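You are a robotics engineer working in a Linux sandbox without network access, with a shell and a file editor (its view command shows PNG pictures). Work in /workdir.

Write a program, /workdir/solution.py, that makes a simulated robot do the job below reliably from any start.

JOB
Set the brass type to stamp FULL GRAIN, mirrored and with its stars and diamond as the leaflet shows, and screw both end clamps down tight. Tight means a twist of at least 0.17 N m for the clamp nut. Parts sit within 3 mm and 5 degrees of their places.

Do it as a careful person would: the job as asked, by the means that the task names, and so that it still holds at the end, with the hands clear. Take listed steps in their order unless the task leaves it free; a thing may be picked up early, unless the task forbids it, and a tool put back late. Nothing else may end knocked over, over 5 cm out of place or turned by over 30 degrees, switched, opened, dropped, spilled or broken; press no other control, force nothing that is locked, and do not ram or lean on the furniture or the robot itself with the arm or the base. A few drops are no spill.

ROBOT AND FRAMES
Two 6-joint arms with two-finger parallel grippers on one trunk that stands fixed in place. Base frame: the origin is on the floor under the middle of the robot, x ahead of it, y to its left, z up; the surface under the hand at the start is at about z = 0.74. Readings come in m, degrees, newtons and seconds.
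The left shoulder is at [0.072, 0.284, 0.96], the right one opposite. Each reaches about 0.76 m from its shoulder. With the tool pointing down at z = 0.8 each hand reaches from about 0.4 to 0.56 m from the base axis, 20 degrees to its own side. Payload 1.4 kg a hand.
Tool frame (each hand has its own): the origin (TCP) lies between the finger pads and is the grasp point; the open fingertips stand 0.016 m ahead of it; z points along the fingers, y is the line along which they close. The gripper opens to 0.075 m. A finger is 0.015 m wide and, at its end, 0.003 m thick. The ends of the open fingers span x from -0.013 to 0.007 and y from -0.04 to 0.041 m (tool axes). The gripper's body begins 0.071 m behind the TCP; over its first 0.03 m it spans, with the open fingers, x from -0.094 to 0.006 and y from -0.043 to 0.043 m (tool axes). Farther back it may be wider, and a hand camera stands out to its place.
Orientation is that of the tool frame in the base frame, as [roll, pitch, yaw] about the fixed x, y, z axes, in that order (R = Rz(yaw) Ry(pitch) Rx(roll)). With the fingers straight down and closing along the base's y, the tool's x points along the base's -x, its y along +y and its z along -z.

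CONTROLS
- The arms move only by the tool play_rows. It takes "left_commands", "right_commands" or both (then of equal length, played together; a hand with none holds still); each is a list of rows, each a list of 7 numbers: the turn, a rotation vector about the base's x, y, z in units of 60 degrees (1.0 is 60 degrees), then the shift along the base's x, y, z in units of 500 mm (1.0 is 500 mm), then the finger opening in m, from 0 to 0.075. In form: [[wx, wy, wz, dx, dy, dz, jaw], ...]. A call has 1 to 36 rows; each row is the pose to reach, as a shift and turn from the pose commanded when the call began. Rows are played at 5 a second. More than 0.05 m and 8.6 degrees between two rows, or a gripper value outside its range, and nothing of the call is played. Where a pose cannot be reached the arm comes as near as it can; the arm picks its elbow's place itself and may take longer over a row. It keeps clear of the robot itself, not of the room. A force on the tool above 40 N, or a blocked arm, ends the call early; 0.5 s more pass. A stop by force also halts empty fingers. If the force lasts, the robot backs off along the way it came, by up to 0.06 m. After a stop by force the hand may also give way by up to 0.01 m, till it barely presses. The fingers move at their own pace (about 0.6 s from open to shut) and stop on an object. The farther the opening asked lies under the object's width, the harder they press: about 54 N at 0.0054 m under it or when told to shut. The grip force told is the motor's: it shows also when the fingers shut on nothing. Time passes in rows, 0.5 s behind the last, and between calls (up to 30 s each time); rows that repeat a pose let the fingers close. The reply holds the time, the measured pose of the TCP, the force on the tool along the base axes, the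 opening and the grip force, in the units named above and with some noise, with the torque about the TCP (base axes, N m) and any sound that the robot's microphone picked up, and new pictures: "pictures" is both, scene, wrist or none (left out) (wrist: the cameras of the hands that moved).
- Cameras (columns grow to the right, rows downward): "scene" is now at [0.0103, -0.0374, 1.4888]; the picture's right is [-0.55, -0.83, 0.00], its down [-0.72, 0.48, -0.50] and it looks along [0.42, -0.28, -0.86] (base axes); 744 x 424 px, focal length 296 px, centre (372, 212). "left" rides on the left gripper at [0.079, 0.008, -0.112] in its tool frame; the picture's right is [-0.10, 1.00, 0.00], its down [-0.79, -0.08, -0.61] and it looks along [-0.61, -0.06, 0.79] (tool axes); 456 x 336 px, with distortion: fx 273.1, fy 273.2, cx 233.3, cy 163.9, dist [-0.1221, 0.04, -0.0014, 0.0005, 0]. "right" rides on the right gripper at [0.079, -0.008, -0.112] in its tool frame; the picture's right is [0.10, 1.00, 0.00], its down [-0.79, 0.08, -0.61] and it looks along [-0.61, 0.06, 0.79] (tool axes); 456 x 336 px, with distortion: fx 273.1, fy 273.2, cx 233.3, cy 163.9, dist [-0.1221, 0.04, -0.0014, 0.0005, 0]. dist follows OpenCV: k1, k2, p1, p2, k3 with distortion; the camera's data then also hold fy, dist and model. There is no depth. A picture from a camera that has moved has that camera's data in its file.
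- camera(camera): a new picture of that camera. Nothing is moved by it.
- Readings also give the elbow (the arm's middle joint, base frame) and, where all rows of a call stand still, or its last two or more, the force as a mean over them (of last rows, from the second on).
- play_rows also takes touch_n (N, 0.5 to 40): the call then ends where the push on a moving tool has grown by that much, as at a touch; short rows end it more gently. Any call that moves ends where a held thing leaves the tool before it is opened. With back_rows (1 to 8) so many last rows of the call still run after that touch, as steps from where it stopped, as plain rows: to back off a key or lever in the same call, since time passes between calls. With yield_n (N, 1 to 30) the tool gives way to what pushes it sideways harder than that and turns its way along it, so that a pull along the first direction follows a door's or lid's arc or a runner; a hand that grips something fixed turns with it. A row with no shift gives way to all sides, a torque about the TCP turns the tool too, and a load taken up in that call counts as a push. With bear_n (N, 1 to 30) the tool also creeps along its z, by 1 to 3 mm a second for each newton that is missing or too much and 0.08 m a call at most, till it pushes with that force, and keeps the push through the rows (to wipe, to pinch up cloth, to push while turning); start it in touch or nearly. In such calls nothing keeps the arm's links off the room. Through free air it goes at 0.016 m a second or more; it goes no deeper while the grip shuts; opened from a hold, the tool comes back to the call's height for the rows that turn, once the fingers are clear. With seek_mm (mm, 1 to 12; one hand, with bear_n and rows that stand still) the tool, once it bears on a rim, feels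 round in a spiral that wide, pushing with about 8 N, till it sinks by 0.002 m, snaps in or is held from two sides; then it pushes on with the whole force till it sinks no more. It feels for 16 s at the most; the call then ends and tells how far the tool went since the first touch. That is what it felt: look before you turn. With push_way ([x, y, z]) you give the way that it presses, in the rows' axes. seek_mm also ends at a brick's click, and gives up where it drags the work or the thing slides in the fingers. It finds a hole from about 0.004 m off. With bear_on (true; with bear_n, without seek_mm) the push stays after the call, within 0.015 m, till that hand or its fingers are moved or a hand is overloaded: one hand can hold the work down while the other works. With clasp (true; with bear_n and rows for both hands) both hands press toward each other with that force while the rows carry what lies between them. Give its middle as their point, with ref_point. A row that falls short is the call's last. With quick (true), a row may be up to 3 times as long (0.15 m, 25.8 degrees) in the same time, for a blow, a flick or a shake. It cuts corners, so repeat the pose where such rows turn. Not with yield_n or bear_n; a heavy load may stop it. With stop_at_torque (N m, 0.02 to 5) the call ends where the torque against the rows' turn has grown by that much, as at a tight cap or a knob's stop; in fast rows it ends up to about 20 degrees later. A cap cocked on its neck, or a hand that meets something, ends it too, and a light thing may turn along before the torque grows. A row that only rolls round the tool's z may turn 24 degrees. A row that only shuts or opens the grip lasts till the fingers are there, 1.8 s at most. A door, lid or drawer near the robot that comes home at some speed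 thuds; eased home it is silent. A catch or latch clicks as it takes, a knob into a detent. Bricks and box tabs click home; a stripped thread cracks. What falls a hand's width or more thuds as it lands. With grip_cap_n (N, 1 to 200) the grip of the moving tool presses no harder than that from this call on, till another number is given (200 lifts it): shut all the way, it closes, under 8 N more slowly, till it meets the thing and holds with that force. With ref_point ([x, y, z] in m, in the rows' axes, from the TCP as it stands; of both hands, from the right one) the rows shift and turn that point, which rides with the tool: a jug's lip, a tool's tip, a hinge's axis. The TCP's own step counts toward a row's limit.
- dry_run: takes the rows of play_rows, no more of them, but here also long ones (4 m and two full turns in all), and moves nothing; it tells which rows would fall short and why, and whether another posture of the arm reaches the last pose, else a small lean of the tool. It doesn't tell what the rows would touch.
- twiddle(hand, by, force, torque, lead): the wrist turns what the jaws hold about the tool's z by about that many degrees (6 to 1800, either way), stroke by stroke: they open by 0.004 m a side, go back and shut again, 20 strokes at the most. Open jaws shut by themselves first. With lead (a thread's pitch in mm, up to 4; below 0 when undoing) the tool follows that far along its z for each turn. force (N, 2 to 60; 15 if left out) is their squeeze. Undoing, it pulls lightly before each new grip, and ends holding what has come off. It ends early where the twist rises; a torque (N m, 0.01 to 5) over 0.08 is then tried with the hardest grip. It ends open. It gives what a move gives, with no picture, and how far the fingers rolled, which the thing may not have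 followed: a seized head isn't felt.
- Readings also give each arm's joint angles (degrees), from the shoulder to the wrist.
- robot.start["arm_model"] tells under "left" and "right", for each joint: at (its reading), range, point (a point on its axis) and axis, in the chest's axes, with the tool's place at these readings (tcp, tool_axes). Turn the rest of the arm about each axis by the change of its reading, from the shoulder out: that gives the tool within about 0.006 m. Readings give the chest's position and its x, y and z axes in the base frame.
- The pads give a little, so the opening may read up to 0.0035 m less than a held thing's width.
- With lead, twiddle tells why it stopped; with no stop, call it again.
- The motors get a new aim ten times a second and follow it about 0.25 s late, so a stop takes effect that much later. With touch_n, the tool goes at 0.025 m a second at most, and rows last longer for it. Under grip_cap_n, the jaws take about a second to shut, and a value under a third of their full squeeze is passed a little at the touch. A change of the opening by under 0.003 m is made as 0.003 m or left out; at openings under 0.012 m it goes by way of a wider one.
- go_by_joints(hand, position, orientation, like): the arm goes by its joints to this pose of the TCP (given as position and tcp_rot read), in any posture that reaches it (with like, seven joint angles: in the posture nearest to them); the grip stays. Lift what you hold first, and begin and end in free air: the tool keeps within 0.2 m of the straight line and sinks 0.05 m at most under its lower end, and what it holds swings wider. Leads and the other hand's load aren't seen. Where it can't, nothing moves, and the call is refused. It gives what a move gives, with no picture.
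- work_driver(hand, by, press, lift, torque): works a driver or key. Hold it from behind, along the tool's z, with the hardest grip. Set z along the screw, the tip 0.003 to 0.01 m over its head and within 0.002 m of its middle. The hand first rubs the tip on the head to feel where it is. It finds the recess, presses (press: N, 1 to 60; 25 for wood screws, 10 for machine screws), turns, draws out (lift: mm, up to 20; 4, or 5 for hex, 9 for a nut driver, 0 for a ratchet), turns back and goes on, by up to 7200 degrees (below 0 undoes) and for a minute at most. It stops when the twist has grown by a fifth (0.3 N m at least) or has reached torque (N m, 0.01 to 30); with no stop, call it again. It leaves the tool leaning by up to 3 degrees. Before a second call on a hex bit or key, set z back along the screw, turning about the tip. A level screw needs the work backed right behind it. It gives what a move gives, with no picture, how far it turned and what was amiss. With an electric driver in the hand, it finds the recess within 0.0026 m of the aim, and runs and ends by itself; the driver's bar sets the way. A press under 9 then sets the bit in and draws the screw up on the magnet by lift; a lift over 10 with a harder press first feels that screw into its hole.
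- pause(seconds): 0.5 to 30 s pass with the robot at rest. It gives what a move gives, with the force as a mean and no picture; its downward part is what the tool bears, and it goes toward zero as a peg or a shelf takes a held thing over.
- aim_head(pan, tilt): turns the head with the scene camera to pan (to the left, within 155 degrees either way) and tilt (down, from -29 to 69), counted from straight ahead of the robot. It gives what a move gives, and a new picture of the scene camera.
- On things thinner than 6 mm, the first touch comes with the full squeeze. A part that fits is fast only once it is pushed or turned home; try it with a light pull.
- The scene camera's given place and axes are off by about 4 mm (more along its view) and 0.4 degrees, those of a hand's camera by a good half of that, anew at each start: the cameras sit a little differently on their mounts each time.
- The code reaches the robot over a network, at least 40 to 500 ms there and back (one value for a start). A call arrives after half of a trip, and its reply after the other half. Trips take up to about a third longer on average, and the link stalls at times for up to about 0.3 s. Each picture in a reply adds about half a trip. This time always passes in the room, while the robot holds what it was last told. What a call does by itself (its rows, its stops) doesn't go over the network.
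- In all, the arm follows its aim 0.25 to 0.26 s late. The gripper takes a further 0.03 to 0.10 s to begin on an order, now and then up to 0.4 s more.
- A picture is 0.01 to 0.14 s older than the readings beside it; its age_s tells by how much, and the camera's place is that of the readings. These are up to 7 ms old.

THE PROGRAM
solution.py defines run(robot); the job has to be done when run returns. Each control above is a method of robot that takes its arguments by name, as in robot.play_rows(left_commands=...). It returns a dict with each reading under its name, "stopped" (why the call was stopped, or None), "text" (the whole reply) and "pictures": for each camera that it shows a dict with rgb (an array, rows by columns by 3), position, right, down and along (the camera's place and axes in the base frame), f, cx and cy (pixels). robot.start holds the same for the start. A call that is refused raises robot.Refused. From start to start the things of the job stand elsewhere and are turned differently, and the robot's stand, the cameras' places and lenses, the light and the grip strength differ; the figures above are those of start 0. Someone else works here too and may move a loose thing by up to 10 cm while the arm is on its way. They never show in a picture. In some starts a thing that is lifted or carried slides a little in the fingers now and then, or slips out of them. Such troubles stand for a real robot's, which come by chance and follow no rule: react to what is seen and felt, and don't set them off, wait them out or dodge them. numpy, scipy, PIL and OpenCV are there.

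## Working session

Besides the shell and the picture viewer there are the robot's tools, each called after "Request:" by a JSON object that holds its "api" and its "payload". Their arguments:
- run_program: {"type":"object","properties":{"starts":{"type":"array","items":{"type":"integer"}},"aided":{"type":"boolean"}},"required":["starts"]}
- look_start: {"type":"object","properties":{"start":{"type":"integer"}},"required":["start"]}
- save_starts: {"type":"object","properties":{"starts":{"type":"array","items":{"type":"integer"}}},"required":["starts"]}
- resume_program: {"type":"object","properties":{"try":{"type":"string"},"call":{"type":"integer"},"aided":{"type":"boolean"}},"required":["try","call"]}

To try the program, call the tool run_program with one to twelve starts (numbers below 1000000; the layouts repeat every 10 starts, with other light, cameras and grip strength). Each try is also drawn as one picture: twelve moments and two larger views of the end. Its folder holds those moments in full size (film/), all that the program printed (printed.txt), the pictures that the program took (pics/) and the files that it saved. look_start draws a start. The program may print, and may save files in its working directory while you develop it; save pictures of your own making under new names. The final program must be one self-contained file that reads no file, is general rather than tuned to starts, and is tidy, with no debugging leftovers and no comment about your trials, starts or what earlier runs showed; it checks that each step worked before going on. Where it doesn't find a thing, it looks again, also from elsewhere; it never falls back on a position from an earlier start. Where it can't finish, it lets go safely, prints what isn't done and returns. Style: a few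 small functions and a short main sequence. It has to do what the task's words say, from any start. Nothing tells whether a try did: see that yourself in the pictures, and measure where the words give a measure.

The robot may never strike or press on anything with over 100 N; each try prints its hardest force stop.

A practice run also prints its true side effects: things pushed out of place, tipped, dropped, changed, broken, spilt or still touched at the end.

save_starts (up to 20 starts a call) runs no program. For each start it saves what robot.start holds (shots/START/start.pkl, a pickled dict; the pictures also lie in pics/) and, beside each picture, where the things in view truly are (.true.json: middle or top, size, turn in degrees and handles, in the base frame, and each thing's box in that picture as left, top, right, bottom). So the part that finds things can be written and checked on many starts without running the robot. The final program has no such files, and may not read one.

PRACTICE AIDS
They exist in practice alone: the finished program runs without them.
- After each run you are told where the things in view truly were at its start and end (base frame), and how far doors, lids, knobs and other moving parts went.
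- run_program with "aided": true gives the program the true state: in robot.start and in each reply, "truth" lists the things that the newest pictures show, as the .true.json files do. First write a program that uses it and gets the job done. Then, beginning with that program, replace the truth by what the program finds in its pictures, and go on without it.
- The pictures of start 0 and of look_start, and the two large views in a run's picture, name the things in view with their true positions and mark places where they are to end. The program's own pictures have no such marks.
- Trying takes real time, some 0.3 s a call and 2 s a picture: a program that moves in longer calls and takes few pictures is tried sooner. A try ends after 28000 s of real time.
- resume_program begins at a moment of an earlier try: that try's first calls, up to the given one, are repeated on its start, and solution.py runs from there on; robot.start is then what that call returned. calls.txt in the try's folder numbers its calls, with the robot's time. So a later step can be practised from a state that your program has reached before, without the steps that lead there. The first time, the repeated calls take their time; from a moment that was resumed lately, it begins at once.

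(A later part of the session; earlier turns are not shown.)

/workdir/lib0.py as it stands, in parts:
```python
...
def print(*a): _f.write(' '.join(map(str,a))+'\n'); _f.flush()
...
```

```bash
cd /workdir && cat vis0.py && cat cal1.py && cat cal2.py && cat cal3.py
```

```text
import numpy as np, cv2, pickle
from scipy.spatial.transform import Rotation as Rot
from scipy.optimize import least_squares
def T(p=(0,0,0),w=(0,0,0)):
    M=np.eye(4); M[:3,:3]=Rot.from_rotvec(w,degrees=True).as_matrix(); M[:3,3]=p; return M
inv=np.linalg.inv
def tf(M,X): return X@M[:3,:3].T+M[:3,3]
def vec(M): return np.r_[M[:3,3]*1000,Rot.from_matrix(M[:3,:3]).as_rotvec(degrees=True)]
def Tv(x): return T(np.array(x[:3])/1000,x[3:])
def toolpose(st,h):
    M=np.eye(4); M[:3,:3]=Rot.from_euler('xyz',st[h+'_tcp_rot'],degrees=True).as_matrix(); M[:3,3]=st[h+'_position']; return M
MOUNT={}
for h,s in(('left',1),('right',-1)):
    M=T((0.0795,0.0078*s,-0.1117)); M[:3,:3]=Rot.from_euler('xyz',[-37.7,0,90+5.6*s],degrees=True).as_matrix(); MOUNT[h]=M
class View:
    def __init__(s,p):
        s.p=p; a=p['rgb'].astype(np.float32)
        top=(a[:120] if 'dist' in p else a[100:260,250:500]).reshape(-1,3); l=top.mean(1)
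        s.n=a/np.median(top[l>np.percentile(l,60)],0)
        s.lum=s.n.mean(2); s.yel=s.n[...,0]-s.n[...,2]
        s.pose=T(p['position']); s.pose[:3,:3]=Rot.from_matrix(np.c_[p['right'],p['down'],p['along']]).as_matrix()
        s.free=np.ones(s.lum.shape,np.uint8)
    def px(s,Y):
        p=s.p; z=np.maximum(Y[...,2],1e-3); x,y=Y[...,0]/z,Y[...,1]/z
        if 'dist' in p:
            k1,k2,p1,p2,k3=p['dist']; r2=np.minimum(x*x+y*y,2); g=1+k1*r2+k2*r2*r2
            x,y=x*g+2*p1*x*y+p2*(r2+2*x*x),y*g+p1*(r2+2*y*y)+2*p2*x*y
        return np.stack([p['f']*x+p['cx'],p.get('fy',p['f'])*y+p['cy']],-1)
    def ray(s,uv):
        p=s.p; K=np.array([[p['f'],0,p['cx']],[0,p.get('fy',p['f']),p['cy']],[0,0,1]])
        x=cv2.undistortPoints(np.array(uv,float).reshape(-1,1,2),K,np.array(p.get('dist',np.zeros(5)))).reshape(-1,2)
        return np.c_[x,np.ones(len(x))]
def sample(im,uv):
    uv=uv.astype(np.float32); sh=uv.shape[:-1]; uv=uv.reshape(sh[0],-1,2)
    return cv2.remap(im,uv,None,cv2.INTER_CUBIC,borderMode=cv2.BORDER_REPLICATE).reshape(sh+im.shape[2:])
TABLE,DARK,STEEL,BRASS=0,1,2,3
def rect(x0,x1,y0,y1): return np.array([[x0,y0],[x1,y0],[x1,y1],[x0,y1]],float)
def disc(x,y,r,n=16):
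    a=np.arange(n)*2*np.pi/n; return np.c_[x+r*np.cos(a),y+r*np.sin(a)]
class Model:
    """solids: (poly mm, z0, z1, stuff)"""
    def __init__(s,solids,step=2.0,counts=None):
        s.stuff=np.array([q[3] for q in solids]); K=max(len(q[0]) for q in solids)+2
        s.planes=np.zeros((len(solids),K,4)); X=[];D=[];O=[]; s.counts=[]; ci=iter(counts) if counts else None
        for i,(P,z0,z1,_) in enumerate(solids):
            Q=np.roll(P,-1,0); n=(Q-P)[:,::-1]*[1,-1]; n/=np.linalg.norm(n,axis=1)[:,None]
            s.planes[i]=[0,0,1,z1/1000]; s.planes[i,0]=[0,0,-1,-z0/1000]
            s.planes[i,2:2+len(P)]=np.c_[n,np.zeros(len(P)),(n*P).sum(1)/1000]
            for a,b in zip(P,Q):
                for A,B in(((*a,z0),(*b,z0)),((*a,z1),(*b,z1)),((*a,z0),(*a,z1))):
                    A,B=np.array(A),np.array(B); l=np.linalg.norm(B-A); m=next(ci) if ci else max(1,int(l/step)); s.counts.append(m)
                    X.append(A+np.outer((np.arange(m)+.5)/m,B-A)); D.append(np.tile((B-A)/l,(m,1))); O+= [i]*m
        s.X=np.vstack(X)/1000; s.D=np.vstack(D); s.owner=np.array(O)
    def cast(s,o,d):
        den=np.einsum('mk,spk->msp',d,s.planes[...,:3],optimize=True); num=s.planes[...,3]-s.planes[...,:3]@o
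        with np.errstate(divide='ignore',invalid='ignore'): t=num/den
        a=np.where(den<0,t,-np.inf).max(2); b=np.where(den>=0,t,np.inf).min(2)
        a=np.where((a<b)&(a>0),a,np.inf)
        return a.min(1),a.argmin(1)
def visible(view,bodies,i,side=1.0):
    """bodies: list of (model, pose in camera). edge samples of body i between unlike stuff"""
    m,P=bodies[i]; Y=tf(P,m.X); uv=view.px(Y); H,W=view.lum.shape
    ok=(Y[:,2]>0.03)&(uv[:,0]>3)&(uv[:,0]<W-4)&(uv[:,1]>3)&(uv[:,1]<H-4)
    idx=np.flatnonzero(ok); idx=idx[view.free[uv[idx,1].round().astype(int),uv[idx,0].round().astype(int)]>0]
    if not len(idx): return idx,np.zeros((0,2)),idx,idx
    Y=Y[idx]; n=np.cross(m.D[idx]@P[:3,:3].T,Y); n*=(side*Y[:,2]/view.p['f']/np.linalg.norm(n,axis=1))[:,None]
    rays=np.r_[Y+n,Y-n]; best=np.full(len(rays),np.inf); stuff=np.zeros(len(rays),int); own=np.zeros(len(rays),bool)
    for j,(mm,PP) in enumerate(bodies):
        Q=inv(PP); t,k=mm.cast(Q[:3,3],rays@Q[:3,:3].T); c=t<best
        best[c]=t[c]; stuff[c]=mm.stuff[k[c]]; own[c]=(j==i)&(k[c]==np.tile(m.owner[idx],2)[c])
    best,stuff,own=best.reshape(2,-1),stuff.reshape(2,-1),own.reshape(2,-1)
    near=0.003/np.linalg.norm(Y,axis=1)
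    keep=(own[0]!=own[1])&(stuff[0]!=stuff[1])&(np.where(own[0],best[1],best[0])>1-near)&(np.where(own[0],best[0],best[1])>1-4*near)
    n=n*np.where(own[0],-1,1)[:,None]
    inner=np.where(own[0],stuff[0],stuff[1]); outer=np.where(own[0],stuff[1],stuff[0])
    t2=view.px(Y+1e-4*m.D[idx]@P[:3,:3].T)-view.px(Y); n2=t2[:,::-1]*[1,-1]; n2/=np.linalg.norm(n2,axis=1)[:,None]+1e-12
    n2*=np.sign(((view.px(Y+n)-view.px(Y))*n2).sum(1))[:,None]
    return idx[keep],n2[keep],inner[keep],outer[keep]
LUM=np.array([1,.35,.85,.3])
def search(view,uv,n,inner,outer,reach):
    s=np.arange(-reach-1,reach+1.01,.5); pts=uv[:,None]+s[None,:,None]*n[:,None]
    tang=n[:,None,::-1]*[1,-1]*0.7
    def prof(im): return (sample(im,pts+tang)+sample(im,pts-tang))/2
    brass=(inner==BRASS)|(outer==BRASS)
    pr=np.where(brass[:,None],prof(view.yel)*np.where(inner==BRASS,-2,2)[:,None],prof(view.lum)*np.sign(LUM[outer]-LUM[inner])[:,None])
    g=(pr[:,4:]+pr[:,3:-1]-pr[:,1:-3]-pr[:,:-4])/3; s=s[2:-2]
    k=(g*np.exp(-.5*(s/reach)**2)).argmax(1); r=np.arange(len(k))
    for _ in range(2): k=np.clip(k+(g[r,np.minimum(k+1,len(s)-1)]>g[r,k])-1*(g[r,np.maximum(k-1,0)]>g[r,k]),1,len(s)-2)
    a,b,c=g[r,k-1],g[r,k],g[r,k+1]
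    ok=(b>0.035)&(b>=a)&(b>=c)
    off=s[k]+0.25*(a-c)/np.minimum(a-2*b+c,-1e-9)
    return ok,uv+off[:,None]*n,b
def match(view,bodies,i,reach):
    idx,n,a,b=visible(view,bodies,i)
    if not len(idx): return idx,n,n,0
    m,P=bodies[i]; ok,q,g=search(view,view.px(tf(P,m.X[idx])),n,a,b,reach)
    return idx[ok],n[ok],q[ok],len(idx)
GRIP={'right':[(30,336),(30,250),(150,118),(172,112),(172,245),(290,245),(290,125),(315,125),(420,245),(420,336)],
      'left':[(38,336),(38,245),(150,125),(174,122),(174,245),(295,245),(295,110),(318,112),(452,245),(452,336)]}
def draw(view,bodies,s=3,out=None,gamma=.8):
    im=cv2.resize((255*(view.p['rgb'][:,:,::-1]/255.)**gamma).astype(np.uint8),None,fx=s,fy=s,interpolation=cv2.INTER_CUBIC)
    for i,(m,P) in enumerate(bodies):
        idx,n,a,b=visible(view,bodies,i)
        for u in view.px(tf(P,m.X[idx])): cv2.circle(im,tuple(((u+.5)*s-.5).round().astype(int)),1,(0,0,255),-1)
    return im
from vis0 import *
import sys
np.set_printoptions(precision=1,suppress=True,linewidth=200)
TM={}
def typemodel(w):
    if w not in TM: TM[w]=Model([(rect(-w/2,w/2,-10,10),0,22.3,BRASS)],2.5)
    return TM[w]
def world(truth):
    return [(typemodel(round(t['size'][0]*1000)),T((*t['centre'][:2],0.74),(0,0,t['yaw']))) for t in truth if 'type' in t['name'] and t['centre'][2]<0.756]
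def blobs(v):
    n=cv2.GaussianBlur(v.n,(0,0),.8); y=(n[...,0]-n[...,2])/(n.sum(2)+.05)
    k,lab,st,c=cv2.connectedComponentsWithStats(((y>0.09)&(v.free>0)).astype(np.uint8))
    return np.array([c[i] for i in range(1,k) if 30<st[i,4]<2500 and y[lab==i].max()>0.25]).reshape(-1,2)
def mkview(r):
    h,p=list(r['pictures'].items())[0]; v=View(p)
    cv2.fillPoly(v.free,[np.array(GRIP[h])],0); return h,v
def camfit(v,W,C):
    B=blobs(v); cen=np.array([P[:3,3]+[0,0,.011] for m,P in W])
    if len(B)<3: return None
    best=None
    uv=v.px(tf(inv(C),cen))
    for b in B:
        for u in uv:
            if np.linalg.norm(b-u)<45:
                d=np.linalg.norm(B[:,None]-(uv+b-u)[None],axis=2); sc=np.minimum(d.min(1),18).sum()+.2*np.linalg.norm(b-u)
                if best is None or sc<best[0]: best=(sc,d)
    if best is None: return None
    d=best[1]; x=np.zeros(6)
    for lim in (22,10,6):
        ok=d.min(1)<lim; j=d.argmin(1)[ok]
        if ok.sum()<3: return None
        x=least_squares(lambda x:np.r_[(v.px(tf(inv(C@Tv(x)),cen[j]))-B[ok]).ravel(),x*[.3,.3,.3,.1,.1,.1]],x,loss='soft_l1').x
        d=np.linalg.norm(B[:,None]-v.px(tf(inv(C@Tv(x)),cen))[None],axis=2)
    return refine(v,W,C,x)
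def refine(v,W,C,x,reaches=(5,3,2)):
    for reach in reaches:
        Ci=inv(C@Tv(x)); bodies=[(m,Ci@P) for m,P in W]; X=[];N=[];Q=[];cnt=0
        for i,(m,P) in enumerate(W):
            idx,n,q,tot=match(v,bodies,i,reach); X.append(tf(P,m.X[idx]));N.append(n);Q.append(q); cnt+=len(idx)>12
        X,N,Q=map(np.vstack,(X,N,Q))
        r=least_squares(lambda z:np.r_[((v.px(tf(inv(C@Tv(z[:6])),X))-Q)*N).sum(1)+z[6],z[:6]*.02],np.r_[x,0],loss='soft_l1',f_scale=.4); x=r.x[:6]
    cov=inv(r.jac.T@r.jac)
    return C@Tv(x),np.median(abs(r.fun)),cnt,r.x[6],cov[:6,:6]
if __name__=='__main__':
  for run in sys.argv[1:]:
    L=pickle.load(open(f'runs/{run}/log.pkl','rb')); W=world(L[0]['truth']); out=[]
    for k,r in enumerate(L[:-1]):
        if 'scene' in r['pictures']: continue
        h,v=mkview(r); res=camfit(v,W,v.pose)
        if res is None: print(k,'fail'); continue
        C,med,cnt,bias,cov=res
        A=v.pose@inv(MOUNT[h]); B=C@inv(MOUNT[h])
        e=vec(inv(A)@B); q=np.array(r['state'][h+'_joint angles'])[[0,1,3,4,5,6]]
        print(k,h,cnt,'%.2f %.2f'%(med,bias),'tool',e,'base',(B-A)[:3,3]*1000,A[:3,:3]@e[3:],q)
        out.append(dict(k=k,h=h,A=A,B=B,C=C,q=q,cov=cov,med=med,cnt=cnt,state=r['state']))
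    pickle.dump(out,open(f'runs_{run}.pkl','wb'))
from vis0 import *
from kin import Kin
import sys
np.set_printoptions(precision=2,suppress=True,linewidth=220)
d=pickle.load(open('shots/0/start.pkl','rb'))
K={h:Kin(d['arm_model'][h]) for h in('left','right')}
def twist(C,pt,ax):  # camera-frame twist per degree about axis through pt
    R=C[:3,:3]; return np.r_[R.T@np.cross(ax,C[:3,3]-pt)*1000*np.pi/180,R.T@ax]
def cols(o,terms):
    h=o['h']; C0=o['A']@MOUNT[h]; p,R,pts,axs=K[h].fk(o['q'],True); c=[];pr=[]
    Rc=C0[:3,:3]
    if 'base' in terms:
        for a in np.eye(3): c+=[np.r_[Rc.T@a,0,0,0]]; pr+=[10]
        for a in np.eye(3): c+=[twist(C0,pts[0],a)]; pr+=[2]
    if 'joint' in terms:
        for i in range(6): c+=[twist(C0,pts[i],axs[i])]; pr+=[3]
    if 'mount' in terms:
        for a in np.eye(3): c+=[np.r_[Rc.T@R@a,0,0,0]]; pr+=[3]
        for a in np.eye(3): c+=[twist(C0,C0[:3,3],R@a)]; pr+=[1]
    if 'tcprot' in terms:
        for a in np.eye(3): c+=[twist(C0,p,a)]; pr+=[4]
    if 'sag' in terms:
        com=[(pts[1]+pts[2])/2,(pts[2]+pts[3])/2,pts[4],p-0.08*R[:,2]-0.04*R[:,0]]; m=[1.3,1.0,.7,.8]
        for i,first in((1,0),(2,1),(3,2),(4,3),(5,3)):
            tq=sum(np.cross(com[j]-pts[i],[0,0,-9.8*m[j]])@axs[i] for j in range(first,4))
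            c+=[twist(C0,pts[i],axs[i])*tq]; pr+=[.5]
    if 'scale' in terms:
        for i in range(6): c+=[twist(C0,pts[i],axs[i])*(o['q'][i]-[20,30,90,50,90,0][i])/57]; pr+=[2]
    if 'links' in terms:
        for i in (1,2,3,4):
            Rl=np.c_[axs[i],np.cross(axs[i],pts[i+1]-pts[i])/np.linalg.norm(np.cross(axs[i],pts[i+1]-pts[i]))]; Rl=np.c_[Rl,np.cross(Rl[:,0],Rl[:,1])]
            for a in Rl.T: c+=[np.r_[Rc.T@a,0,0,0]]; pr+=[2]
            for a in Rl.T[1:]: c+=[twist(C0,pts[i],a)]; pr+=[1]
    return np.array(c).T,np.array(pr)
def fit(O,terms,show=False):
    J=[];y=[];Wt=[]
    for o in O:
        j,pr=cols(o,terms); J.append(j); y.append(vec(inv(o['A']@MOUNT[o['h']])@o['C']))
        Wt.append(inv(o['cov']*1.0+np.diag([.3,.3,.3,.05,.05,.05])**2))
    w=np.ones(len(O))
    for it in range(4):
        H=sum(a*j.T@W@j for a,j,W in zip(w,J,Wt))+np.diag(1/pr**2); x=np.linalg.solve(H,sum(a*j.T@W@v for a,j,W,v in zip(w,J,Wt,y)))
        r=[v-j@x for j,v in zip(J,y)]; chi=np.array([a@W@a for a,W in zip(r,Wt)]); w=1/(1+chi/(4*np.median(chi)))
    rt=np.array([vec(MOUNT[o['h']]@Tv(a)@inv(MOUNT[o['h']])) for o,a in zip(O,r)])
    print('  ',terms,'chi med %.1f'%np.median(chi),'tool mad',np.median(abs(rt),0)*1.48)
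    if show: print('      x',x)
    return rt
if __name__=='__main__':
  for run in sys.argv[1:]:
    A=pickle.load(open(f'runs_{run}.pkl','rb'))
    for h in('left','right'):
        O=[o for o in A if o['h']==h and o['cnt']>=5]; print(run,h,len(O))
        fit(O,['joint','mount'],1)
        fit(O,['base','mount'],1)
        fit(O,['base','joint','mount'],1)
        fit(O,['base','joint','mount','sag'],1)
        fit(O,['base','joint','mount','tcprot'])
        fit(O,['base','joint','mount','scale'])
        fit(O,['base','joint','mount','links'])
from cal2 import *
from cal1 import mkview, world, refine, typemodel
TERMS=['base','joint','mount','sag']
def calib(run):
    A=pickle.load(open(f'runs_{run}.pkl','rb')); X={}
    for h in('left','right'):
        O=[o for o in A if o['h']==h and o['cnt']>=4]; J=[];y=[];Wt=[]
        for o in O:
            j,pr=cols(o,TERMS); J.append(j); y.append(vec(inv(o['A']@MOUNT[h])@o['C'])); Wt.append(inv(o['cov']+np.diag([.3,.3,.3,.05,.05,.05])**2))
        w=np.ones(len(O))
        for it in range(4):
            H=sum(a*j.T@W@j for a,j,W in zip(w,J,Wt))+np.diag(1/pr**2); x=np.linalg.solve(H,sum(a*j.T@W@v for a,j,W,v in zip(w,J,Wt,y)))
            r=[v-j@x for j,v in zip(J,y)]; chi=np.array([a@W@a for a,W in zip(r,Wt)]); w=1/(1+chi/(4*np.median(chi)))
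        X[h]=x
    return X
def posed(r,X,W=None):
    h,v=mkview(r); o=dict(h=h,A=v.pose@inv(MOUNT[h]),q=np.array(r['state'][h+'_joint angles'])[[0,1,3,4,5,6]])
    j,_=cols(o,TERMS); v.C=v.pose@Tv(j@X[h]); v.h=h
    return v
def tri(obs):
    A=np.zeros((3,3));b=np.zeros(3)
    for v,uv in obs:
        d=v.C[:3,:3]@v.ray(uv)[0]; d/=np.linalg.norm(d); P=np.eye(3)-np.outer(d,d); A+=P; b+=P@v.C[:3,3]
    X=np.linalg.solve(A,b); return X*1000,[np.linalg.norm(v.px(tf(inv(v.C),X))-uv).round(1) for v,uv in obs]
if __name__=='__main__':
    X=calib('005_start5'); L=pickle.load(open('runs/004_start5/log.pkl','rb'))
    a,b,c=[posed(L[k],X) for k in(20,22,21)]
    from cal1 import camfit
    W=world(L[3]['truth'])
    for v in (a,c): v.C=camfit(v,W,v.C)[0]
    for name,o in dict(studtop=[(a,(257,58)),(b,(221.2,80.2)),(c,(237.6,91.6))],studbase=[(a,(252.2,49.6)),(b,(225.6,57)),(c,(238.8,69))],screw=[(b,(322,39.6)),(c,(312.8,107.2))],
        basefar=[(a,(204.6,3.6)),(b,(192,87.2)),(c,(182,68))],basenear=[(a,(309.2,23.6)),(c,(264,14))],nearwallouter=[(a,(274,137.2)),(b,(299.6,81))],nearwallinner=[(a,(265,136.2)),(b,(296.6,88.6))],
        farinner=[(a,(224.2,131.6)),(b,(284,118)),(c,(258.4,150))],farouter=[(a,(214.6,131)),(b,(282.2,123.2)),(c,(251.6,153.6))],floornear=[(b,(299,69.6)),(c,(297,123))],blockbase=[(b,(297,45.6)),(c,(294.4,100))],
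        rail=[(a,(281.5,33)),(b,(206,36)),(c,(247.5,45))],rail2=[(a,(231.6,24)),(b,(203,76)),(c,(208.5,71))],railend=[(a,(263,112)),(b,(289.5,53)),(c,(288,102))]).items():
        print(name,*tri(o))
```

```bash
cd /workdir && cat geo1.py && cat geo2.py && cat gl1.py && cat mont.py zoom.py && ls v runs shots
```

```text
from cal3 import *
from cal1 import camfit
from mont import mont
import scipy.sparse as sp
G0=dict(bl=138,bw=30,bt=11.5,kl=78.5,kw=16.5,fl=32,wt=42,iw=11,sx=118,sr=3,st=32.5,cx=66.5,cy=24,cr=3.5,ch=.8)
def holder(g,counts=None):
    S=[(rect(-g['bl'],g['bl'],-g['bw'],g['bw']),0,g['bt'],DARK),(rect(-g['kl'],g['kl'],-g['kw'],g['kw']),g['bt'],g['fl'],STEEL)]
    for s in(1,-1):
        S+=[(rect(-g['kl'],g['kl'],*sorted([s*g['iw'],s*g['kw']])),g['fl'],g['wt'],STEEL),(disc(s*g['sx'],0,g['sr'],10),g['bt'],g['st'],STEEL)]
        S+=[(disc(s*g['cx'],t*g['cy'],g['cr'],10),g['bt'],g['bt']+g['ch'],STEEL) for t in(1,-1)]
    return Model(S,3,counts)
if __name__=='__main__':
    X=calib('005_start5'); L=pickle.load(open('runs/005_start5/log.pkl','rb')); W=world(L[0]['truth'])
    fits={o['k']:o for o in pickle.load(open('runs_005_start5.pkl','rb'))}
    V=[]
    for k,o in fits.items():
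        if o['cnt']>=4: v=posed(L[k],X); v.C0=v.C; v.C=o['C']; V.append(v)
    L2=pickle.load(open('runs/004_start5/log.pkl','rb'))
    for k in (5,6,7,8,14,15,19,20,21,22):
        v=posed(L2[k],X); v.C0=v.C
        if k==20: v.C=v.C0=camfit(v,W,v.C)[0]
        V.append(v)
    g=dict(G0); names=list(g); hp=np.array([470.5,31,-90.])
    HP=lambda h:T((h[0]/1000,h[1]/1000,.74),(0,0,h[2]))
    for reach in (5,4,3,2,2):
        M=holder(g); obs=[]
        for v in V:
            Ci=inv(v.C); bodies=[(M,Ci@HP(hp))]+[(m,Ci@P) for m,P in W]
            idx,n,a,b=visible(v,bodies,0)
            if len(idx):
                ok,q,_=search(v,v.px(tf(bodies[0][1],M.X[idx])),n,a,b,reach); ok&=~((a==STEEL)&(b==TABLE))
                hh=(idx[ok],n[ok],q[ok],np.sign(LUM[b]-LUM[a])[ok])
            else: hh=(idx,np.zeros((0,2)),np.zeros((0,2)),np.zeros(0))
            Xs=[];N=[];Q=[]
            for i,(m,P) in enumerate(W):
                idx,n,q,tot=match(v,bodies,i+1,3); Xs.append(tf(P,m.X[idx]));N.append(n);Q.append(q)
            obs.append((hh,tuple(map(np.vstack,(Xs,N,Q)))))
        ng=len(names)
        def res(z,split=False):
            m=holder(dict(zip(names,z[:ng])),M.counts); H=HP(z[ng:ng+3]); out=[]
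            for i,(v,(hh,tt)) in enumerate(zip(V,obs)):
                e=z[ng+7+6*i:][:6]; C=v.C@Tv(e); Ci=inv(C); hb=z[ng+3+(v.h=='left')]; tb=z[ng+5+(v.h=='left')]
                out.append(np.r_[((v.px(tf(Ci@H,m.X[hh[0]]))-hh[2])*hh[1]).sum(1)+hb*hh[3],((v.px(tf(Ci,tt[0]))-tt[2])*tt[1]).sum(1)+tb,vec(inv(v.C0)@C)*[.4,.4,.4,2,2,2]])
            return out if split else np.concatenate(out)
        z0=np.r_[[g[n] for n in names],hp,0,0,0,0,np.zeros(6*len(V))]; parts=res(z0,True)
        S=sp.lil_matrix((sum(map(len,parts)),len(z0))); r0=0
        for i,p in enumerate(parts): S[r0:r0+len(p),:ng+7]=1; S[r0:r0+len(p),ng+7+6*i:ng+13+6*i]=1; r0+=len(p)
        z=z0
        from scipy.optimize._numdiff import approx_derivative, group_columns
        S=S.tocsr(); grp=group_columns(S)
        for it in range(4):
            r=res(z); J=approx_derivative(res,z,abs_step=1e-3,sparsity=(S,grp),method='2-point'); w=1/(1+(r/.5)**2)
            Jw=sp.diags(w)@J; z=z-np.linalg.solve((J.T@Jw).toarray()+1e-2*np.eye(len(z)),Jw.T@r)
        g=dict(zip(names,z[:ng])); hp=z[ng:ng+3]
        for i,v in enumerate(V): v.C=v.C@Tv(z[ng+7+6*i:][:6])
        print({k:round(float(x),2) for k,x in g.items()},hp,z[ng+3:ng+7],np.median(abs(res(z))))
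    pickle.dump((g,hp,V),open('geo1.pkl','wb'))
    M=holder(g)
    mont([draw(v,[(M,inv(v.C)@HP(hp))],3,gamma=.6)[:620,330:1230] for v in [V[-9],V[-6],V[-3],V[-2]]],'v/a.png',2,1)
from cal3 import *
from geo1 import holder
g,hp,V=pickle.load(open('geo1.pkl','rb'))
L=pickle.load(open('runs/005_start5/log.pkl','rb')); W=world(L[0]['truth'])
g=dict(bl=138,bw=30,bt=12,kl=79,kw=16.5,fl=32,wt=42,iw=11,sx=118,sr=3,st=32,cx=68,cy=24,cr=3.5,ch=1); M=holder(g); H=T((.47,.03,.74),(0,0,-90))
from collections import defaultdict
for gam,mode in ((1,0),(1.6,0),(2.2,0),(1,1),(2.2,1)):
    R=defaultdict(list)
    for v in V[::2]:
        n=v.n**gam; v.lum=n.mean(2); v.yel=(n[...,0]-n[...,2])*gam if mode==0 else -n[...,2]/2
        Ci=inv(v.C); bodies=[(M,Ci@H)]+[(m,Ci@P) for m,P in W]
        for i,(m,P) in enumerate(bodies):
            idx,nn,a,b=visible(v,bodies,i)
            if not len(idx): continue
            uv=v.px(tf(P,m.X[idx])); ok,q,gg=search(v,uv,nn,a,b,2); d=((q-uv)*nn).sum(1)
            for j in np.flatnonzero(ok):
                x=m.X[idx[j]]*1000
                key=('type',('bot' if x[2]<.1 else 'top' if x[2]>22.2 else 'side'),b[j]) if i else ('h%d'%min(m.owner[idx[j]],2),('bot' if x[2]<.1 else 'top'),b[j])
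                R[key+(v.h,)].append(d[j])
    print(gam,mode)
    for k in sorted(R):
        if len(R[k])>150 and k[-1]=='left':
            a,b=np.array(R[k]),np.array(R[k[:-1]+('right',)]); f=lambda a:'%5.2f +-%.2f'%(np.median(a),1.48*np.median(abs(a-np.median(a))))
            print('  ',k[0],k[1],int(k[2]),'L',f(a),'R',f(b))
from cal3 import *
from mont import mont
from cal1 import camfit
g,hp,V=pickle.load(open('geo1.pkl','rb'))
X=calib('005_start5'); L=pickle.load(open('runs/005_start5/log.pkl','rb')); TT=[t for t in L[0]['truth'] if 'type' in t['name'] and 'board' not in t['name']]
W=world(L[0]['truth'])
for nm,c in (('letter e type',[.562,-.184,.761]),('letter t type',[.562,-.215,.761]),('letter o type',[.438,-.184,.761])):
    if not any(t['name']==nm for t in TT): TT.append(dict(name=nm,centre=c,yaw=-90,size=[.014]))
L2=pickle.load(open('runs/004_start5/log.pkl','rb'))
for k in (16,17,18,23,24):
    v=posed(L2[k],X); r=camfit(v,W,v.C)
    if r and k<23: v.C=r[0]
    V.append(v)
xs=(np.arange(240)-119.5)/10
Xg,Yg=np.meshgrid(xs,-xs)
out=[];G={}
for t in TT:
    P=T((*t['centre'][:2],t['centre'][2]-0.012),(0,0,t['yaw'])); ps=[]
    for v in V:
        if v.h!='right': continue
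        Q=inv(v.C)@P; uv=v.px(tf(Q,np.dstack([Xg,Yg,0*Xg+23])/1000)); c=uv[120,120]
        if not(20<c[0]<436 and 20<c[1]<316) or v.free[int(c[1])-15:int(c[1])+15,int(c[0])-15:int(c[0])+15].min()==0: continue
        d=np.linalg.norm(Q[:3,3]); cs=-(Q[:3,2]@Q[:3,3])/d
        ps.append((cs/d**2,sample(v.n,uv)))
    ps.sort(key=lambda a:-a[0]); ps=ps[:6]
    ref=ps[0][1][...,1]; acc=0;ws=0
    m=np.zeros((240,240),np.uint8); hw=int(t['size'][0]*5000)-8; m[30:210,120-hw:120+hw]=1
    sh=[]
    for w,p in ps:
        wm=np.eye(2,3,dtype=np.float32)
        try: cv2.findTransformECC(ref,p[...,1].copy(),wm,cv2.MOTION_TRANSLATION,(3,50,1e-4),m,1)
        except: continue
        sh.append((w,wm,p))
    mean=sum(w*wm[:,2] for w,wm,p in sh)/sum(w for w,_,_ in sh)
    for w,wm,p in sh:
        wm[:,2]-=mean; acc=acc+w*w*cv2.warpAffine(p,wm,(240,240),flags=cv2.WARP_INVERSE_MAP|1,borderMode=1); ws+=w*w
    im=acc/ws; G.setdefault(t['name'],[]).append((ps[0][0],im))
    im=(np.clip(im[...,::-1]*200,0,255)).astype(np.uint8); im=cv2.resize(im,(360,360))
    for k in range(-10,11,2):
        for j in range(-10,11,2): cv2.circle(im,(180+15*k,180+15*j),1,(255,0,0) if k and j else (0,0,255),-1)
    cv2.putText(im,t['name']+' %.0f'%ps[0][0],(3,12),0,.45,(0,0,255)); out.append(im)
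mont(out,'v/a.png',5,1); pickle.dump(G,open('glyphs.pkl','wb'))
import sys, cv2, numpy as np
def mont(files, out, cols=2, scale=1.0, label=True):
    ims=[cv2.imread(f) if isinstance(f,str) else f for f in files]
    ims=[cv2.resize(i,None,fx=scale,fy=scale,interpolation=cv2.INTER_CUBIC if scale>1 else cv2.INTER_AREA) for i in ims]
    h=max(i.shape[0] for i in ims); w=max(i.shape[1] for i in ims)
    rows=(len(ims)+cols-1)//cols
    M=np.zeros((rows*h,cols*w,3),np.uint8)
    for k,i in enumerate(ims):
        r,c=divmod(k,cols)
        M[r*h:r*h+i.shape[0],c*w:c*w+i.shape[1]]=i
        if label and isinstance(files[k],str):
            cv2.putText(M,files[k][-28:],(c*w+3,r*h+12),0,0.4,(0,0,255),1)
    cv2.imwrite(out,M)
if __name__=='__main__':
    mont(sys.argv[4:],sys.argv[1],int(sys.argv[2]),float(sys.argv[3]))
import cv2,numpy as np,pickle
def img(r): return list(r['pictures'].values())[0]['rgb'][:,:,::-1].copy()
def zoom(im,x0,y0,x1,y1,s=5,gamma=1.0,grid=True):
    a=cv2.resize(im[y0:y1,x0:x1],None,fx=s,fy=s,interpolation=cv2.INTER_CUBIC)
    a=(255*(a/255.)**gamma).astype(np.uint8)
    if grid:
        for x in range((x0+19)//20*20,x1,20): cv2.putText(a,str(x),(int((x-x0+.5)*s)-8,10),0,.35,(0,0,255),1); cv2.line(a,(int((x-x0+.5)*s),12),(int((x-x0+.5)*s),18),(0,0,255))
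        for y in range((y0+19)//20*20,y1,20): cv2.putText(a,str(y),(8,int((y-y0+.5)*s)+3),0,.35,(0,0,255),1); cv2.line(a,(0,int((y-y0+.5)*s)),(6,int((y-y0+.5)*s)),(0,0,255))
    return a
runs:
002_start1
003_start5
004_start5
005_start12
005_start27
005_start5
007_start5

shots:
0
1
1009
110
2
221
3
332
4
443
5
554
6
665
7
776
8
887
9
998

v:
a.png
b.png
c.png
```

```bash
cd /workdir && rm geo1.pkl; ls start0/pics runs/004_start5 runs/004_start5/pics | head -80; cat shots/5/pics/*scene*.true.json | head -c 3500
```

```text
runs/004_start5:
calls.txt
film
film.png
log.pkl
pics
printed.txt
solution.py

runs/004_start5/pics:
000_left.json
000_left.png
000_right.json
000_right.png
000_scene.json
000_scene.png
004_right.json
004_right.png
012_left.json
012_left.png
016_left.json
016_left.png
018_left.json
018_left.png
021_left.json
021_left.png
023_left.json
023_left.png
025_left.json
025_left.png
027_left.json
027_left.png
030_left.json
030_left.png
032_left.json
032_left.png
034_left.json
034_left.png
037_left.json
037_left.png
039_left.json
039_left.png
041_left.json
041_left.png
048_right.json
048_right.png
050_right.json
050_right.png
052_right.json
052_right.png
054_right.json
054_right.png
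057_right.json
057_right.png
059_right.json
059_right.png
061_right.json
061_right.png
064_right.json
064_right.png
066_right.json
066_right.png
068_right.json
068_right.png
071_right.json
071_right.png
073_scene.json
073_scene.png

start0/pics:
000_left.json
000_left.png
000_right.json
000_right.png
000_scene.json
000_scene.png
{"time_s": 0.0, "things": [{"name": "star type", "centre": [0.73, -0.314, 0.752], "size": [0.012, 0.02, 0.023], "yaw": 74.0, "tilt": 0, "foot_top_z": [0.74, 0.763], "box": [473, 129, 479, 140]}, {"name": "letter f type", "centre": [0.618, -0.285, 0.752], "size": [0.013, 0.02, 0.023], "yaw": -20.0, "tilt": 0, "foot_top_z": [0.74, 0.763]}, {"name": "letter u type", "centre": [0.27, -0.109, 0.752], "size": [0.014, 0.02, 0.023], "yaw": 11.0, "tilt": 0, "foot_top_z": [0.74, 0.763], "box": [414, 285, 425, 295]}, {"name": "letter l type", "centre": [0.354, -0.109, 0.752], "size": [0.013, 0.02, 0.023], "yaw": 88.0, "tilt": 0, "foot_top_z": [0.74, 0.763], "box": [413, 249, 420, 261]}, {"name": "diamond type", "centre": [0.389, -0.007, 0.752], "size": [0.009, 0.02, 0.023], "yaw": 54.0, "tilt": 0, "foot_top_z": [0.74, 0.763], "box": [368, 236, 376, 248]}, {"name": "letter g type", "centre": [0.547, 0.012, 0.752], "size": [0.015, 0.02, 0.023], "yaw": -124.0, "tilt": 0, "foot_top_z": [0.74, 0.763], "box": [359, 182, 368, 194]}, {"name": "letter r type", "centre": [0.619, 0.003, 0.752], "size": [0.016, 0.02, 0.023], "yaw": 175.0, "tilt": 0, "foot_top_z": [0.74, 0.763], "box": [363, 161, 371, 171]}, {"name": "letter a type", "centre": [0.4, -0.073, 0.752], "size": [0.016, 0.02, 0.023], "yaw": -89.0, "tilt": 0, "foot_top_z": [0.74, 0.763], "box": [396, 232, 403, 243]}, {"name": "letter i type", "centre": [0.364, -0.229, 0.752], "size": [0.008, 0.02, 0.023], "yaw":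 123.0, "tilt": 0, "foot_top_z": [0.74, 0.763], "box": [462, 244, 472, 256]}, {"name": "letter n type", "centre": [0.374, -0.281, 0.752], "size": [0.014, 0.02, 0.023], "yaw": 146.0, "tilt": 0, "foot_top_z": [0.74, 0.763], "box": [482, 240, 495, 252]}, {"name": "star type", "centre": [0.623, -0.237, 0.752], "size": [0.012, 0.02, 0.023], "yaw": 78.0, "tilt": 0, "foot_top_z": [0.74, 0.763], "box": [451, 158, 458, 169]}, {"name": "end clamp", "centre": [0.463, 0.262, 0.757], "size": [0.05, 0.022, 0.034], "yaw": 162.0, "tilt": 0, "foot_top_z": [0.74, 0.774], "box": [255, 203, 272, 229]}, {"name": "end clamp", "centre": [0.591, 0.08, 0.757], "size": [0.05, 0.022, 0.034], "yaw": -66.0, "tilt": 0, "foot_top_z": [0.74, 0.774], "box": [327, 169, 348, 183]}, {"name": "clamp nut", "centre": [0.393, 0.079, 0.751], "size": [0.025, 0.025, 0.022], "yaw": -24.0, "tilt": 0, "foot_top_z": [0.74, 0.762], "box": [330, 234, 341, 246]}, {"name": "clamp nut", "centre": [0.318, -0.032, 0.751], "size": [0.025, 0.025, 0.022], "yaw": 54.0, "tilt": 0, "foot_top_z": [0.74, 0.762], "box": [378, 263, 389, 276]}, {"name": "letter o type", "centre": [0.438, -0.184, 0.761], "size": [0.016, 0.02, 0.023], "yaw": -90.0, "tilt": 0, "foot_top_z": [0.749, 0.772], "box": [440, 215, 449, 227]}]}
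```

View /workdir/start0/pics/000_scene.png

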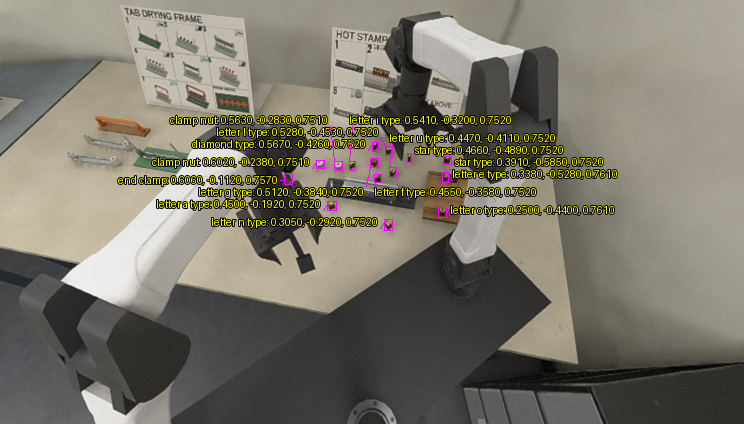

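```bash
cd /workdir && python mont.py v/a.png 4 0.8 runs/004_start5/pics/0[1-7]*_left.png runs/004_start5/pics/0[4-7]*_right.png; for s in 0 1 2 3 4 5 6 7 8 9; do ls shots/$s/pics | tr '\n' ' '; echo; done; cat runs/004_start5/printed.txt | head -20; cat start0/pics/000_right.json
```

```text
000_left.json 000_left.png 000_left.true.json 000_right.json 000_right.png 000_right.true.json 000_scene.json 000_scene.png 000_scene.true.json 
000_left.json 000_left.png 000_left.true.json 000_right.json 000_right.png 000_right.true.json 000_scene.json 000_scene.png 000_scene.true.json 
000_left.json 000_left.png 000_left.true.json 000_right.json 000_right.png 000_right.true.json 000_scene.json 000_scene.png 000_scene.true.json 
000_left.json 000_left.png 000_left.true.json 000_right.json 000_right.png 000_right.true.json 000_scene.json 000_scene.png 000_scene.true.json 
000_left.json 000_left.png 000_left.true.json 000_right.json 000_right.png 000_right.true.json 000_scene.json 000_scene.png 000_scene.true.json 
000_left.json 000_left.png 000_left.true.json 000_right.json 000_right.png 000_right.true.json 000_scene.json 000_scene.png 000_scene.true.json 
000_left.json 000_left.png 000_left.true.json 000_right.json 000_right.png 000_right.true.json 000_scene.json 000_scene.png 000_scene.true.json 
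000_left.json 000_left.png 000_left.true.json 000_right.json 000_right.png 000_right.true.json 000_scene.json 000_scene.png 000_scene.true.json 
000_left.json 000_left.png 000_left.true.json 000_right.json 000_right.png 000_right.true.json 000_scene.json 000_scene.png 000_scene.true.json 
000_left.json 000_left.png 000_left.true.json 000_right.json 000_right.png 000_right.true.json 000_scene.json 000_scene.png 000_scene.true.json 
right go [ 0.45 -0.15  0.92] err mm [-3.5 -0.4 -0.8] deg [0.3 0.3 0.4] F [-3.2, -1.9, 0.0] t 1.4 m 39
right go [ 0.58 -0.15  0.92] err mm [ 2.  -1.2  1.8] deg [-0.1 -0.3 -0.6] F [1.2, 0.3, 0.1] t 3.1 m 74
right go [ 0.7128 -0.1578  0.8706] err mm [-0.1  0.7  1. ] deg [ 0.2 -0.5 -0.2] F [-5.4, -1.5, 0.0] t 4.9 m 29
unreachable right [ 0.75796061 -0.07888201  0.94863504] -99 None
unreachable right [ 0.76396061 -0.18638201  0.94863504] -99 None
right go [ 0.5  -0.15  0.92] err mm [ 1.2  3.3 -5. ] deg [0.4 0.2 0.7] F [4.4, 0.8, -0.2] t 6.7 m 42
right go [ 0.35 -0.35  0.92] err mm [ 2.2 -1.   5.7] deg [-0.3  0.  -0.4] F [3.1, -1.0, 0.4] t 8.7 m 24
left go [0.4  0.3  0.95] err mm [-2.3 -0.7  1.9] deg [-0.3  0.5 -0.4] F [-3.3, -0.4, -0.8] t 10.3 m 39
left go [0.55 0.1  0.92] err mm [ 2.9 -0.8 -2.1] deg [-0.4 -0.1  0.4] F [-3.0, 1.7, 0.6] t 12.2 m 71
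unreachable left [ 0.70438061 -0.00728201  0.87063504] -99 None
unreachable left [0.75220061 0.02431799 0.94863504] -99 None
unreachable left [0.74668061 0.12321799 0.94863504] -99 None
left go [0.6972 0.1217 0.8706] err mm [0.6 1.  3.4] deg [-0.1 -0.7  0.6] F [-5.0, 0.9, 0.2] t 14.2 m 33
left go [0.5  0.15 0.88] err mm [-0.3 -0.8 -3.5] deg [-0.2  0.2 -1.1] F [3.3, -1.3, -0.2] t 15.8 m 52
left go [0.46 0.26 0.8 ] err mm [-0.3  0.1  1.5] deg [ 0.1  0.2 -0. ] F [-3.0, -0.5, 0.3] t 17.6 m 35
left go [0.47 0.26 0.79] err mm [-2.9  1.1 -1.5] deg [ 0.1  0.5 -0. ] F [4.4, -0.7, -1.2] t 20.0 m 39
left go [0.46 0.24 0.79] err mm [ 2.3  0.  -0.6] deg [0.1 0.4 0.8] F [2.4, -0.2, -0.1] t 24.7 m 42
left go [0.48 0.13 0.81] err mm [ 1.9 -1.8  0. ] deg [-0.5 -0.4 -0.7] F [-3.9, 1.4, 0.0] t 26.3 m 28
left go [0.48 0.08 0.81] err mm [-0.6 -1.   2.1] deg [-0.   0.2 -0. ] F [-5.1, 3.3, 0.3] t 27.6 m 22
left go [0.48 0.12 0.8 ] err mm [-1.6  3.6 -4.1] deg [0.8 0.4 0.6] F [2.5, 0.2, -0.9] t 29.3 m 45
{"position": [0.2626, -0.3892, 1.0831], "right": [-0.1035, 0.9946, 0.0044], "down": [0.7847, 0.079, 0.6148], "along": [0.6111, 0.067, -0.7887], "f": 273.1, "cx": 233.3, "cy": 163.9, "fy": 273.2, "dist": [-0.1221, 0.04, -0.0014, 0.0005, 0], "model": "radial", "age_s": 0.095}
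```

View /workdir/v/a.png

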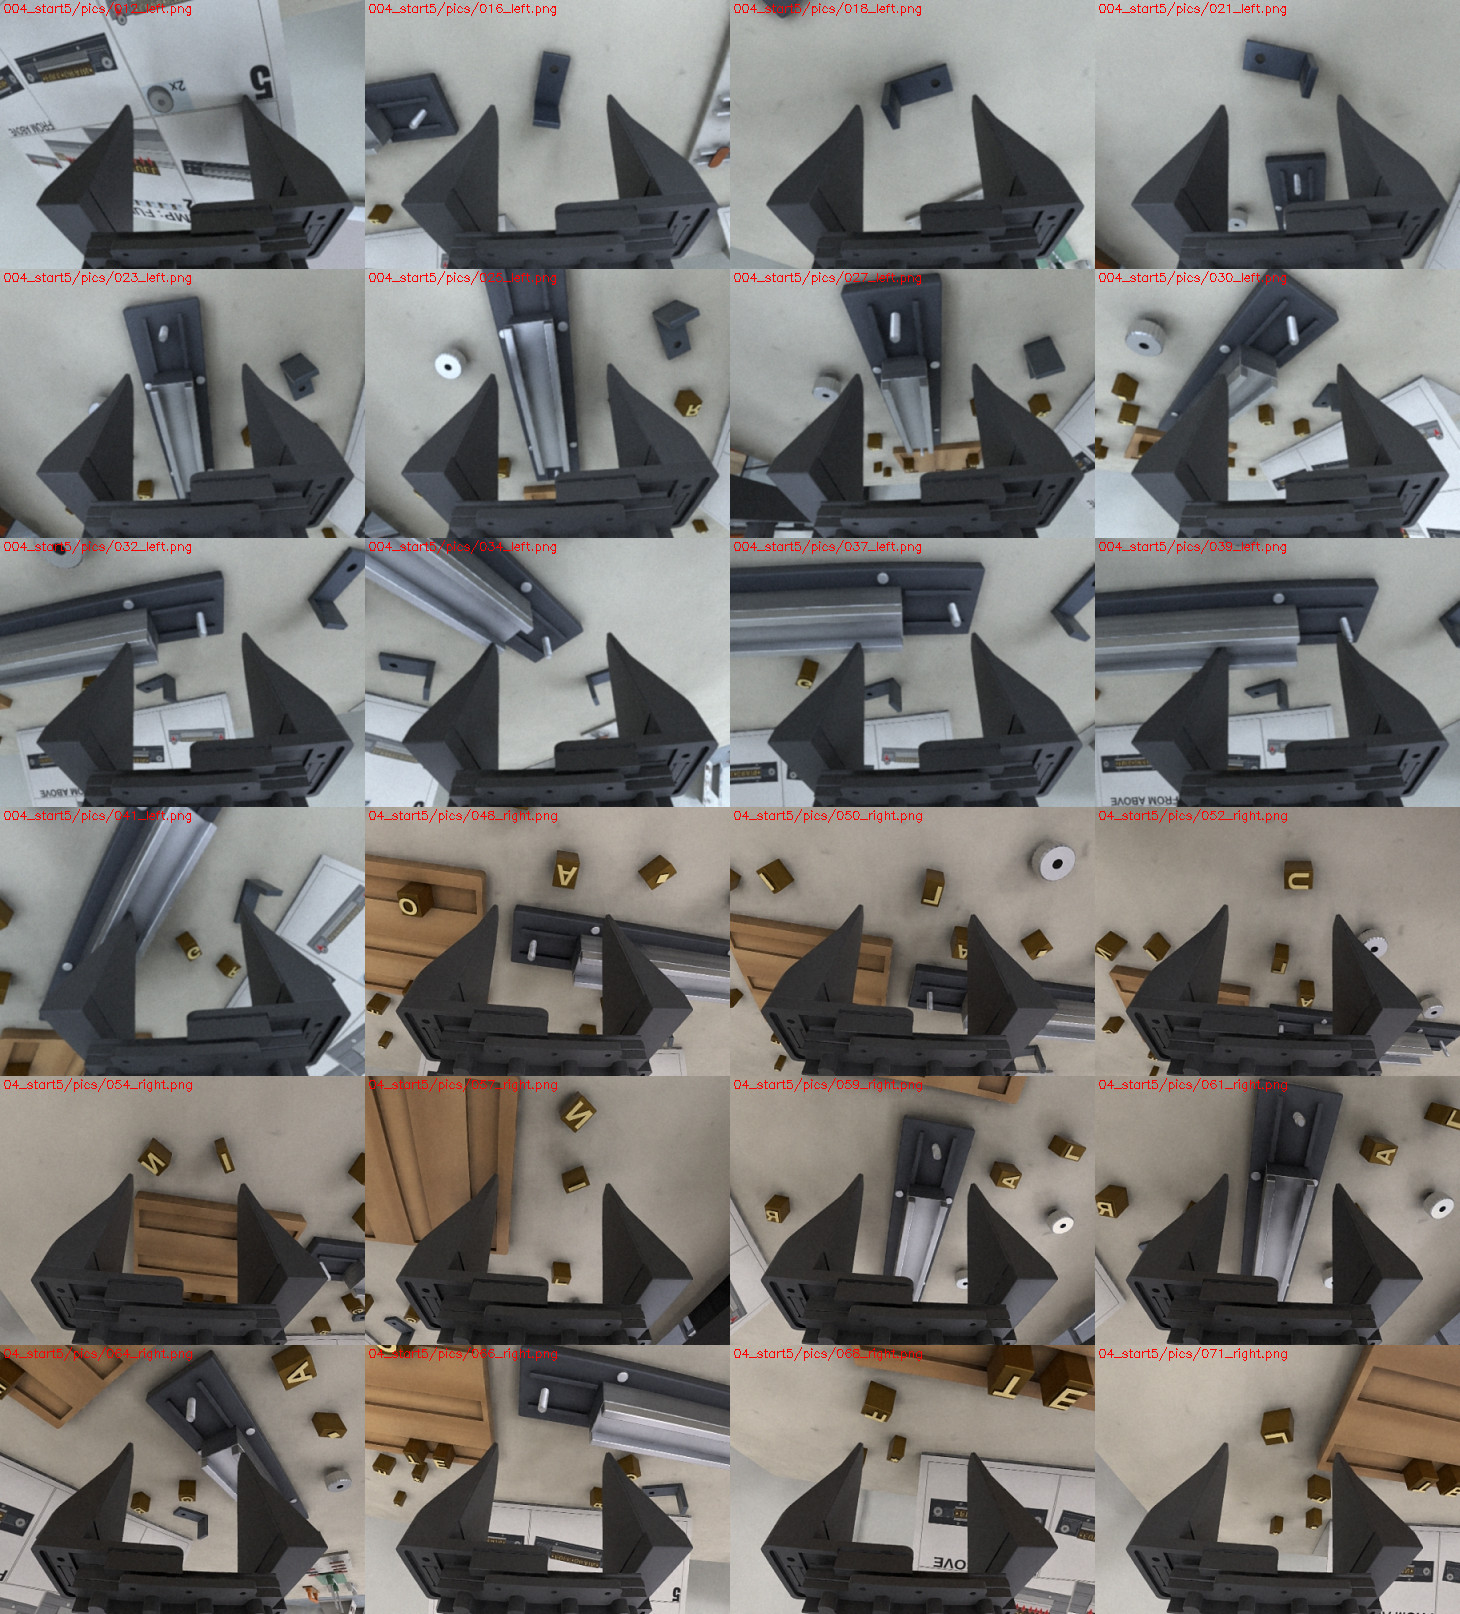

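```bash
cd /workdir && python mont.py v/a.png 2 1.0 $(for s in 0 1 2 3 4 5 6 7 8 9; do echo shots/$s/pics/000_scene.png; done); python - <<'E'
import pickle,json
for s in range(10):
    d=pickle.load(open(f'shots/{s}/start.pkl','rb'))
    print(s,d['left_position'],d['right_position'],d['head pan, tilt'],d['left_tcp_rot'],d['right_tcp_rot'])
print(d.keys())
E
```

```text
0 [0.27, -0.0481, 0.972] [0.3429, -0.3812, 0.9718] [-33.6, 59.8] [-179.9, 0.4, 179.8] [179.8, 0.2, -179.7]
1 [0.3223, 0.0873, 0.972] [0.316, -0.2365, 1.0303] [-16.7, 62.8] [-179.6, 0.1, 179.6] [179.7, 0.1, -179.8]
2 [0.3201, 0.0934, 0.9719] [0.3083, -0.1328, 0.972] [1.8, 61.4] [-179.5, 0.0, 179.7] [-180.0, 0.4, -179.8]
3 [0.3052, 0.134, 0.9721] [0.2774, -0.4386, 1.0174] [8.8, 63.5] [-179.8, -0.2, 179.6] [-179.6, 0.2, 179.8]
4 [0.2687, -0.0475, 0.9725] [0.3068, -0.4689, 0.9718] [-37.1, 60.0] [-179.6, -0.2, 179.8] [-179.7, 0.1, 179.7]
5 [0.2766, 0.4355, 0.9697] [0.3242, -0.2259, 0.9715] [-1.1, 58.9] [179.5, -0.2, -179.7] [179.7, 0.2, -179.9]
6 [0.307, 0.1332, 0.9721] [0.2709, -0.4424, 1.0047] [-7.5, 58.2] [-179.9, 0.3, 179.8] [-179.7, -0.4, 179.7]
7 [0.3016, 0.1424, 0.9719] [0.2646, -0.4531, 1.0062] [13.8, 62.8] [-179.7, 0.0, 179.7] [-179.6, 0.2, 179.6]
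8 [0.2569, 0.0914, 1.0208] [0.3117, -0.1241, 1.0029] [-30.3, 54.4] [-179.6, 0.0, 179.7] [-179.8, 0.3, -179.8]
9 [0.2995, 0.1489, 0.9716] [0.3481, -0.1906, 0.9717] [6.3, 59.1] [179.8, 0.2, 179.6] [-179.9, 0.5, -179.9]
dict_keys(['stopped', 'text', 'time', 'left_position', 'left_tcp_rot', 'left_contact_force', 'left_ft_torque', 'left_opening', 'left_grasp_force', 'left_joint angles', 'left_elbow', 'right_position', 'right_tcp_rot', 'right_contact_force', 'right_ft_torque', 'right_opening', 'right_grasp_force', 'right_joint angles', 'right_elbow', 'chest position', 'chest axes', 'head pan, tilt', 'pictures', 'arm_model'])
```

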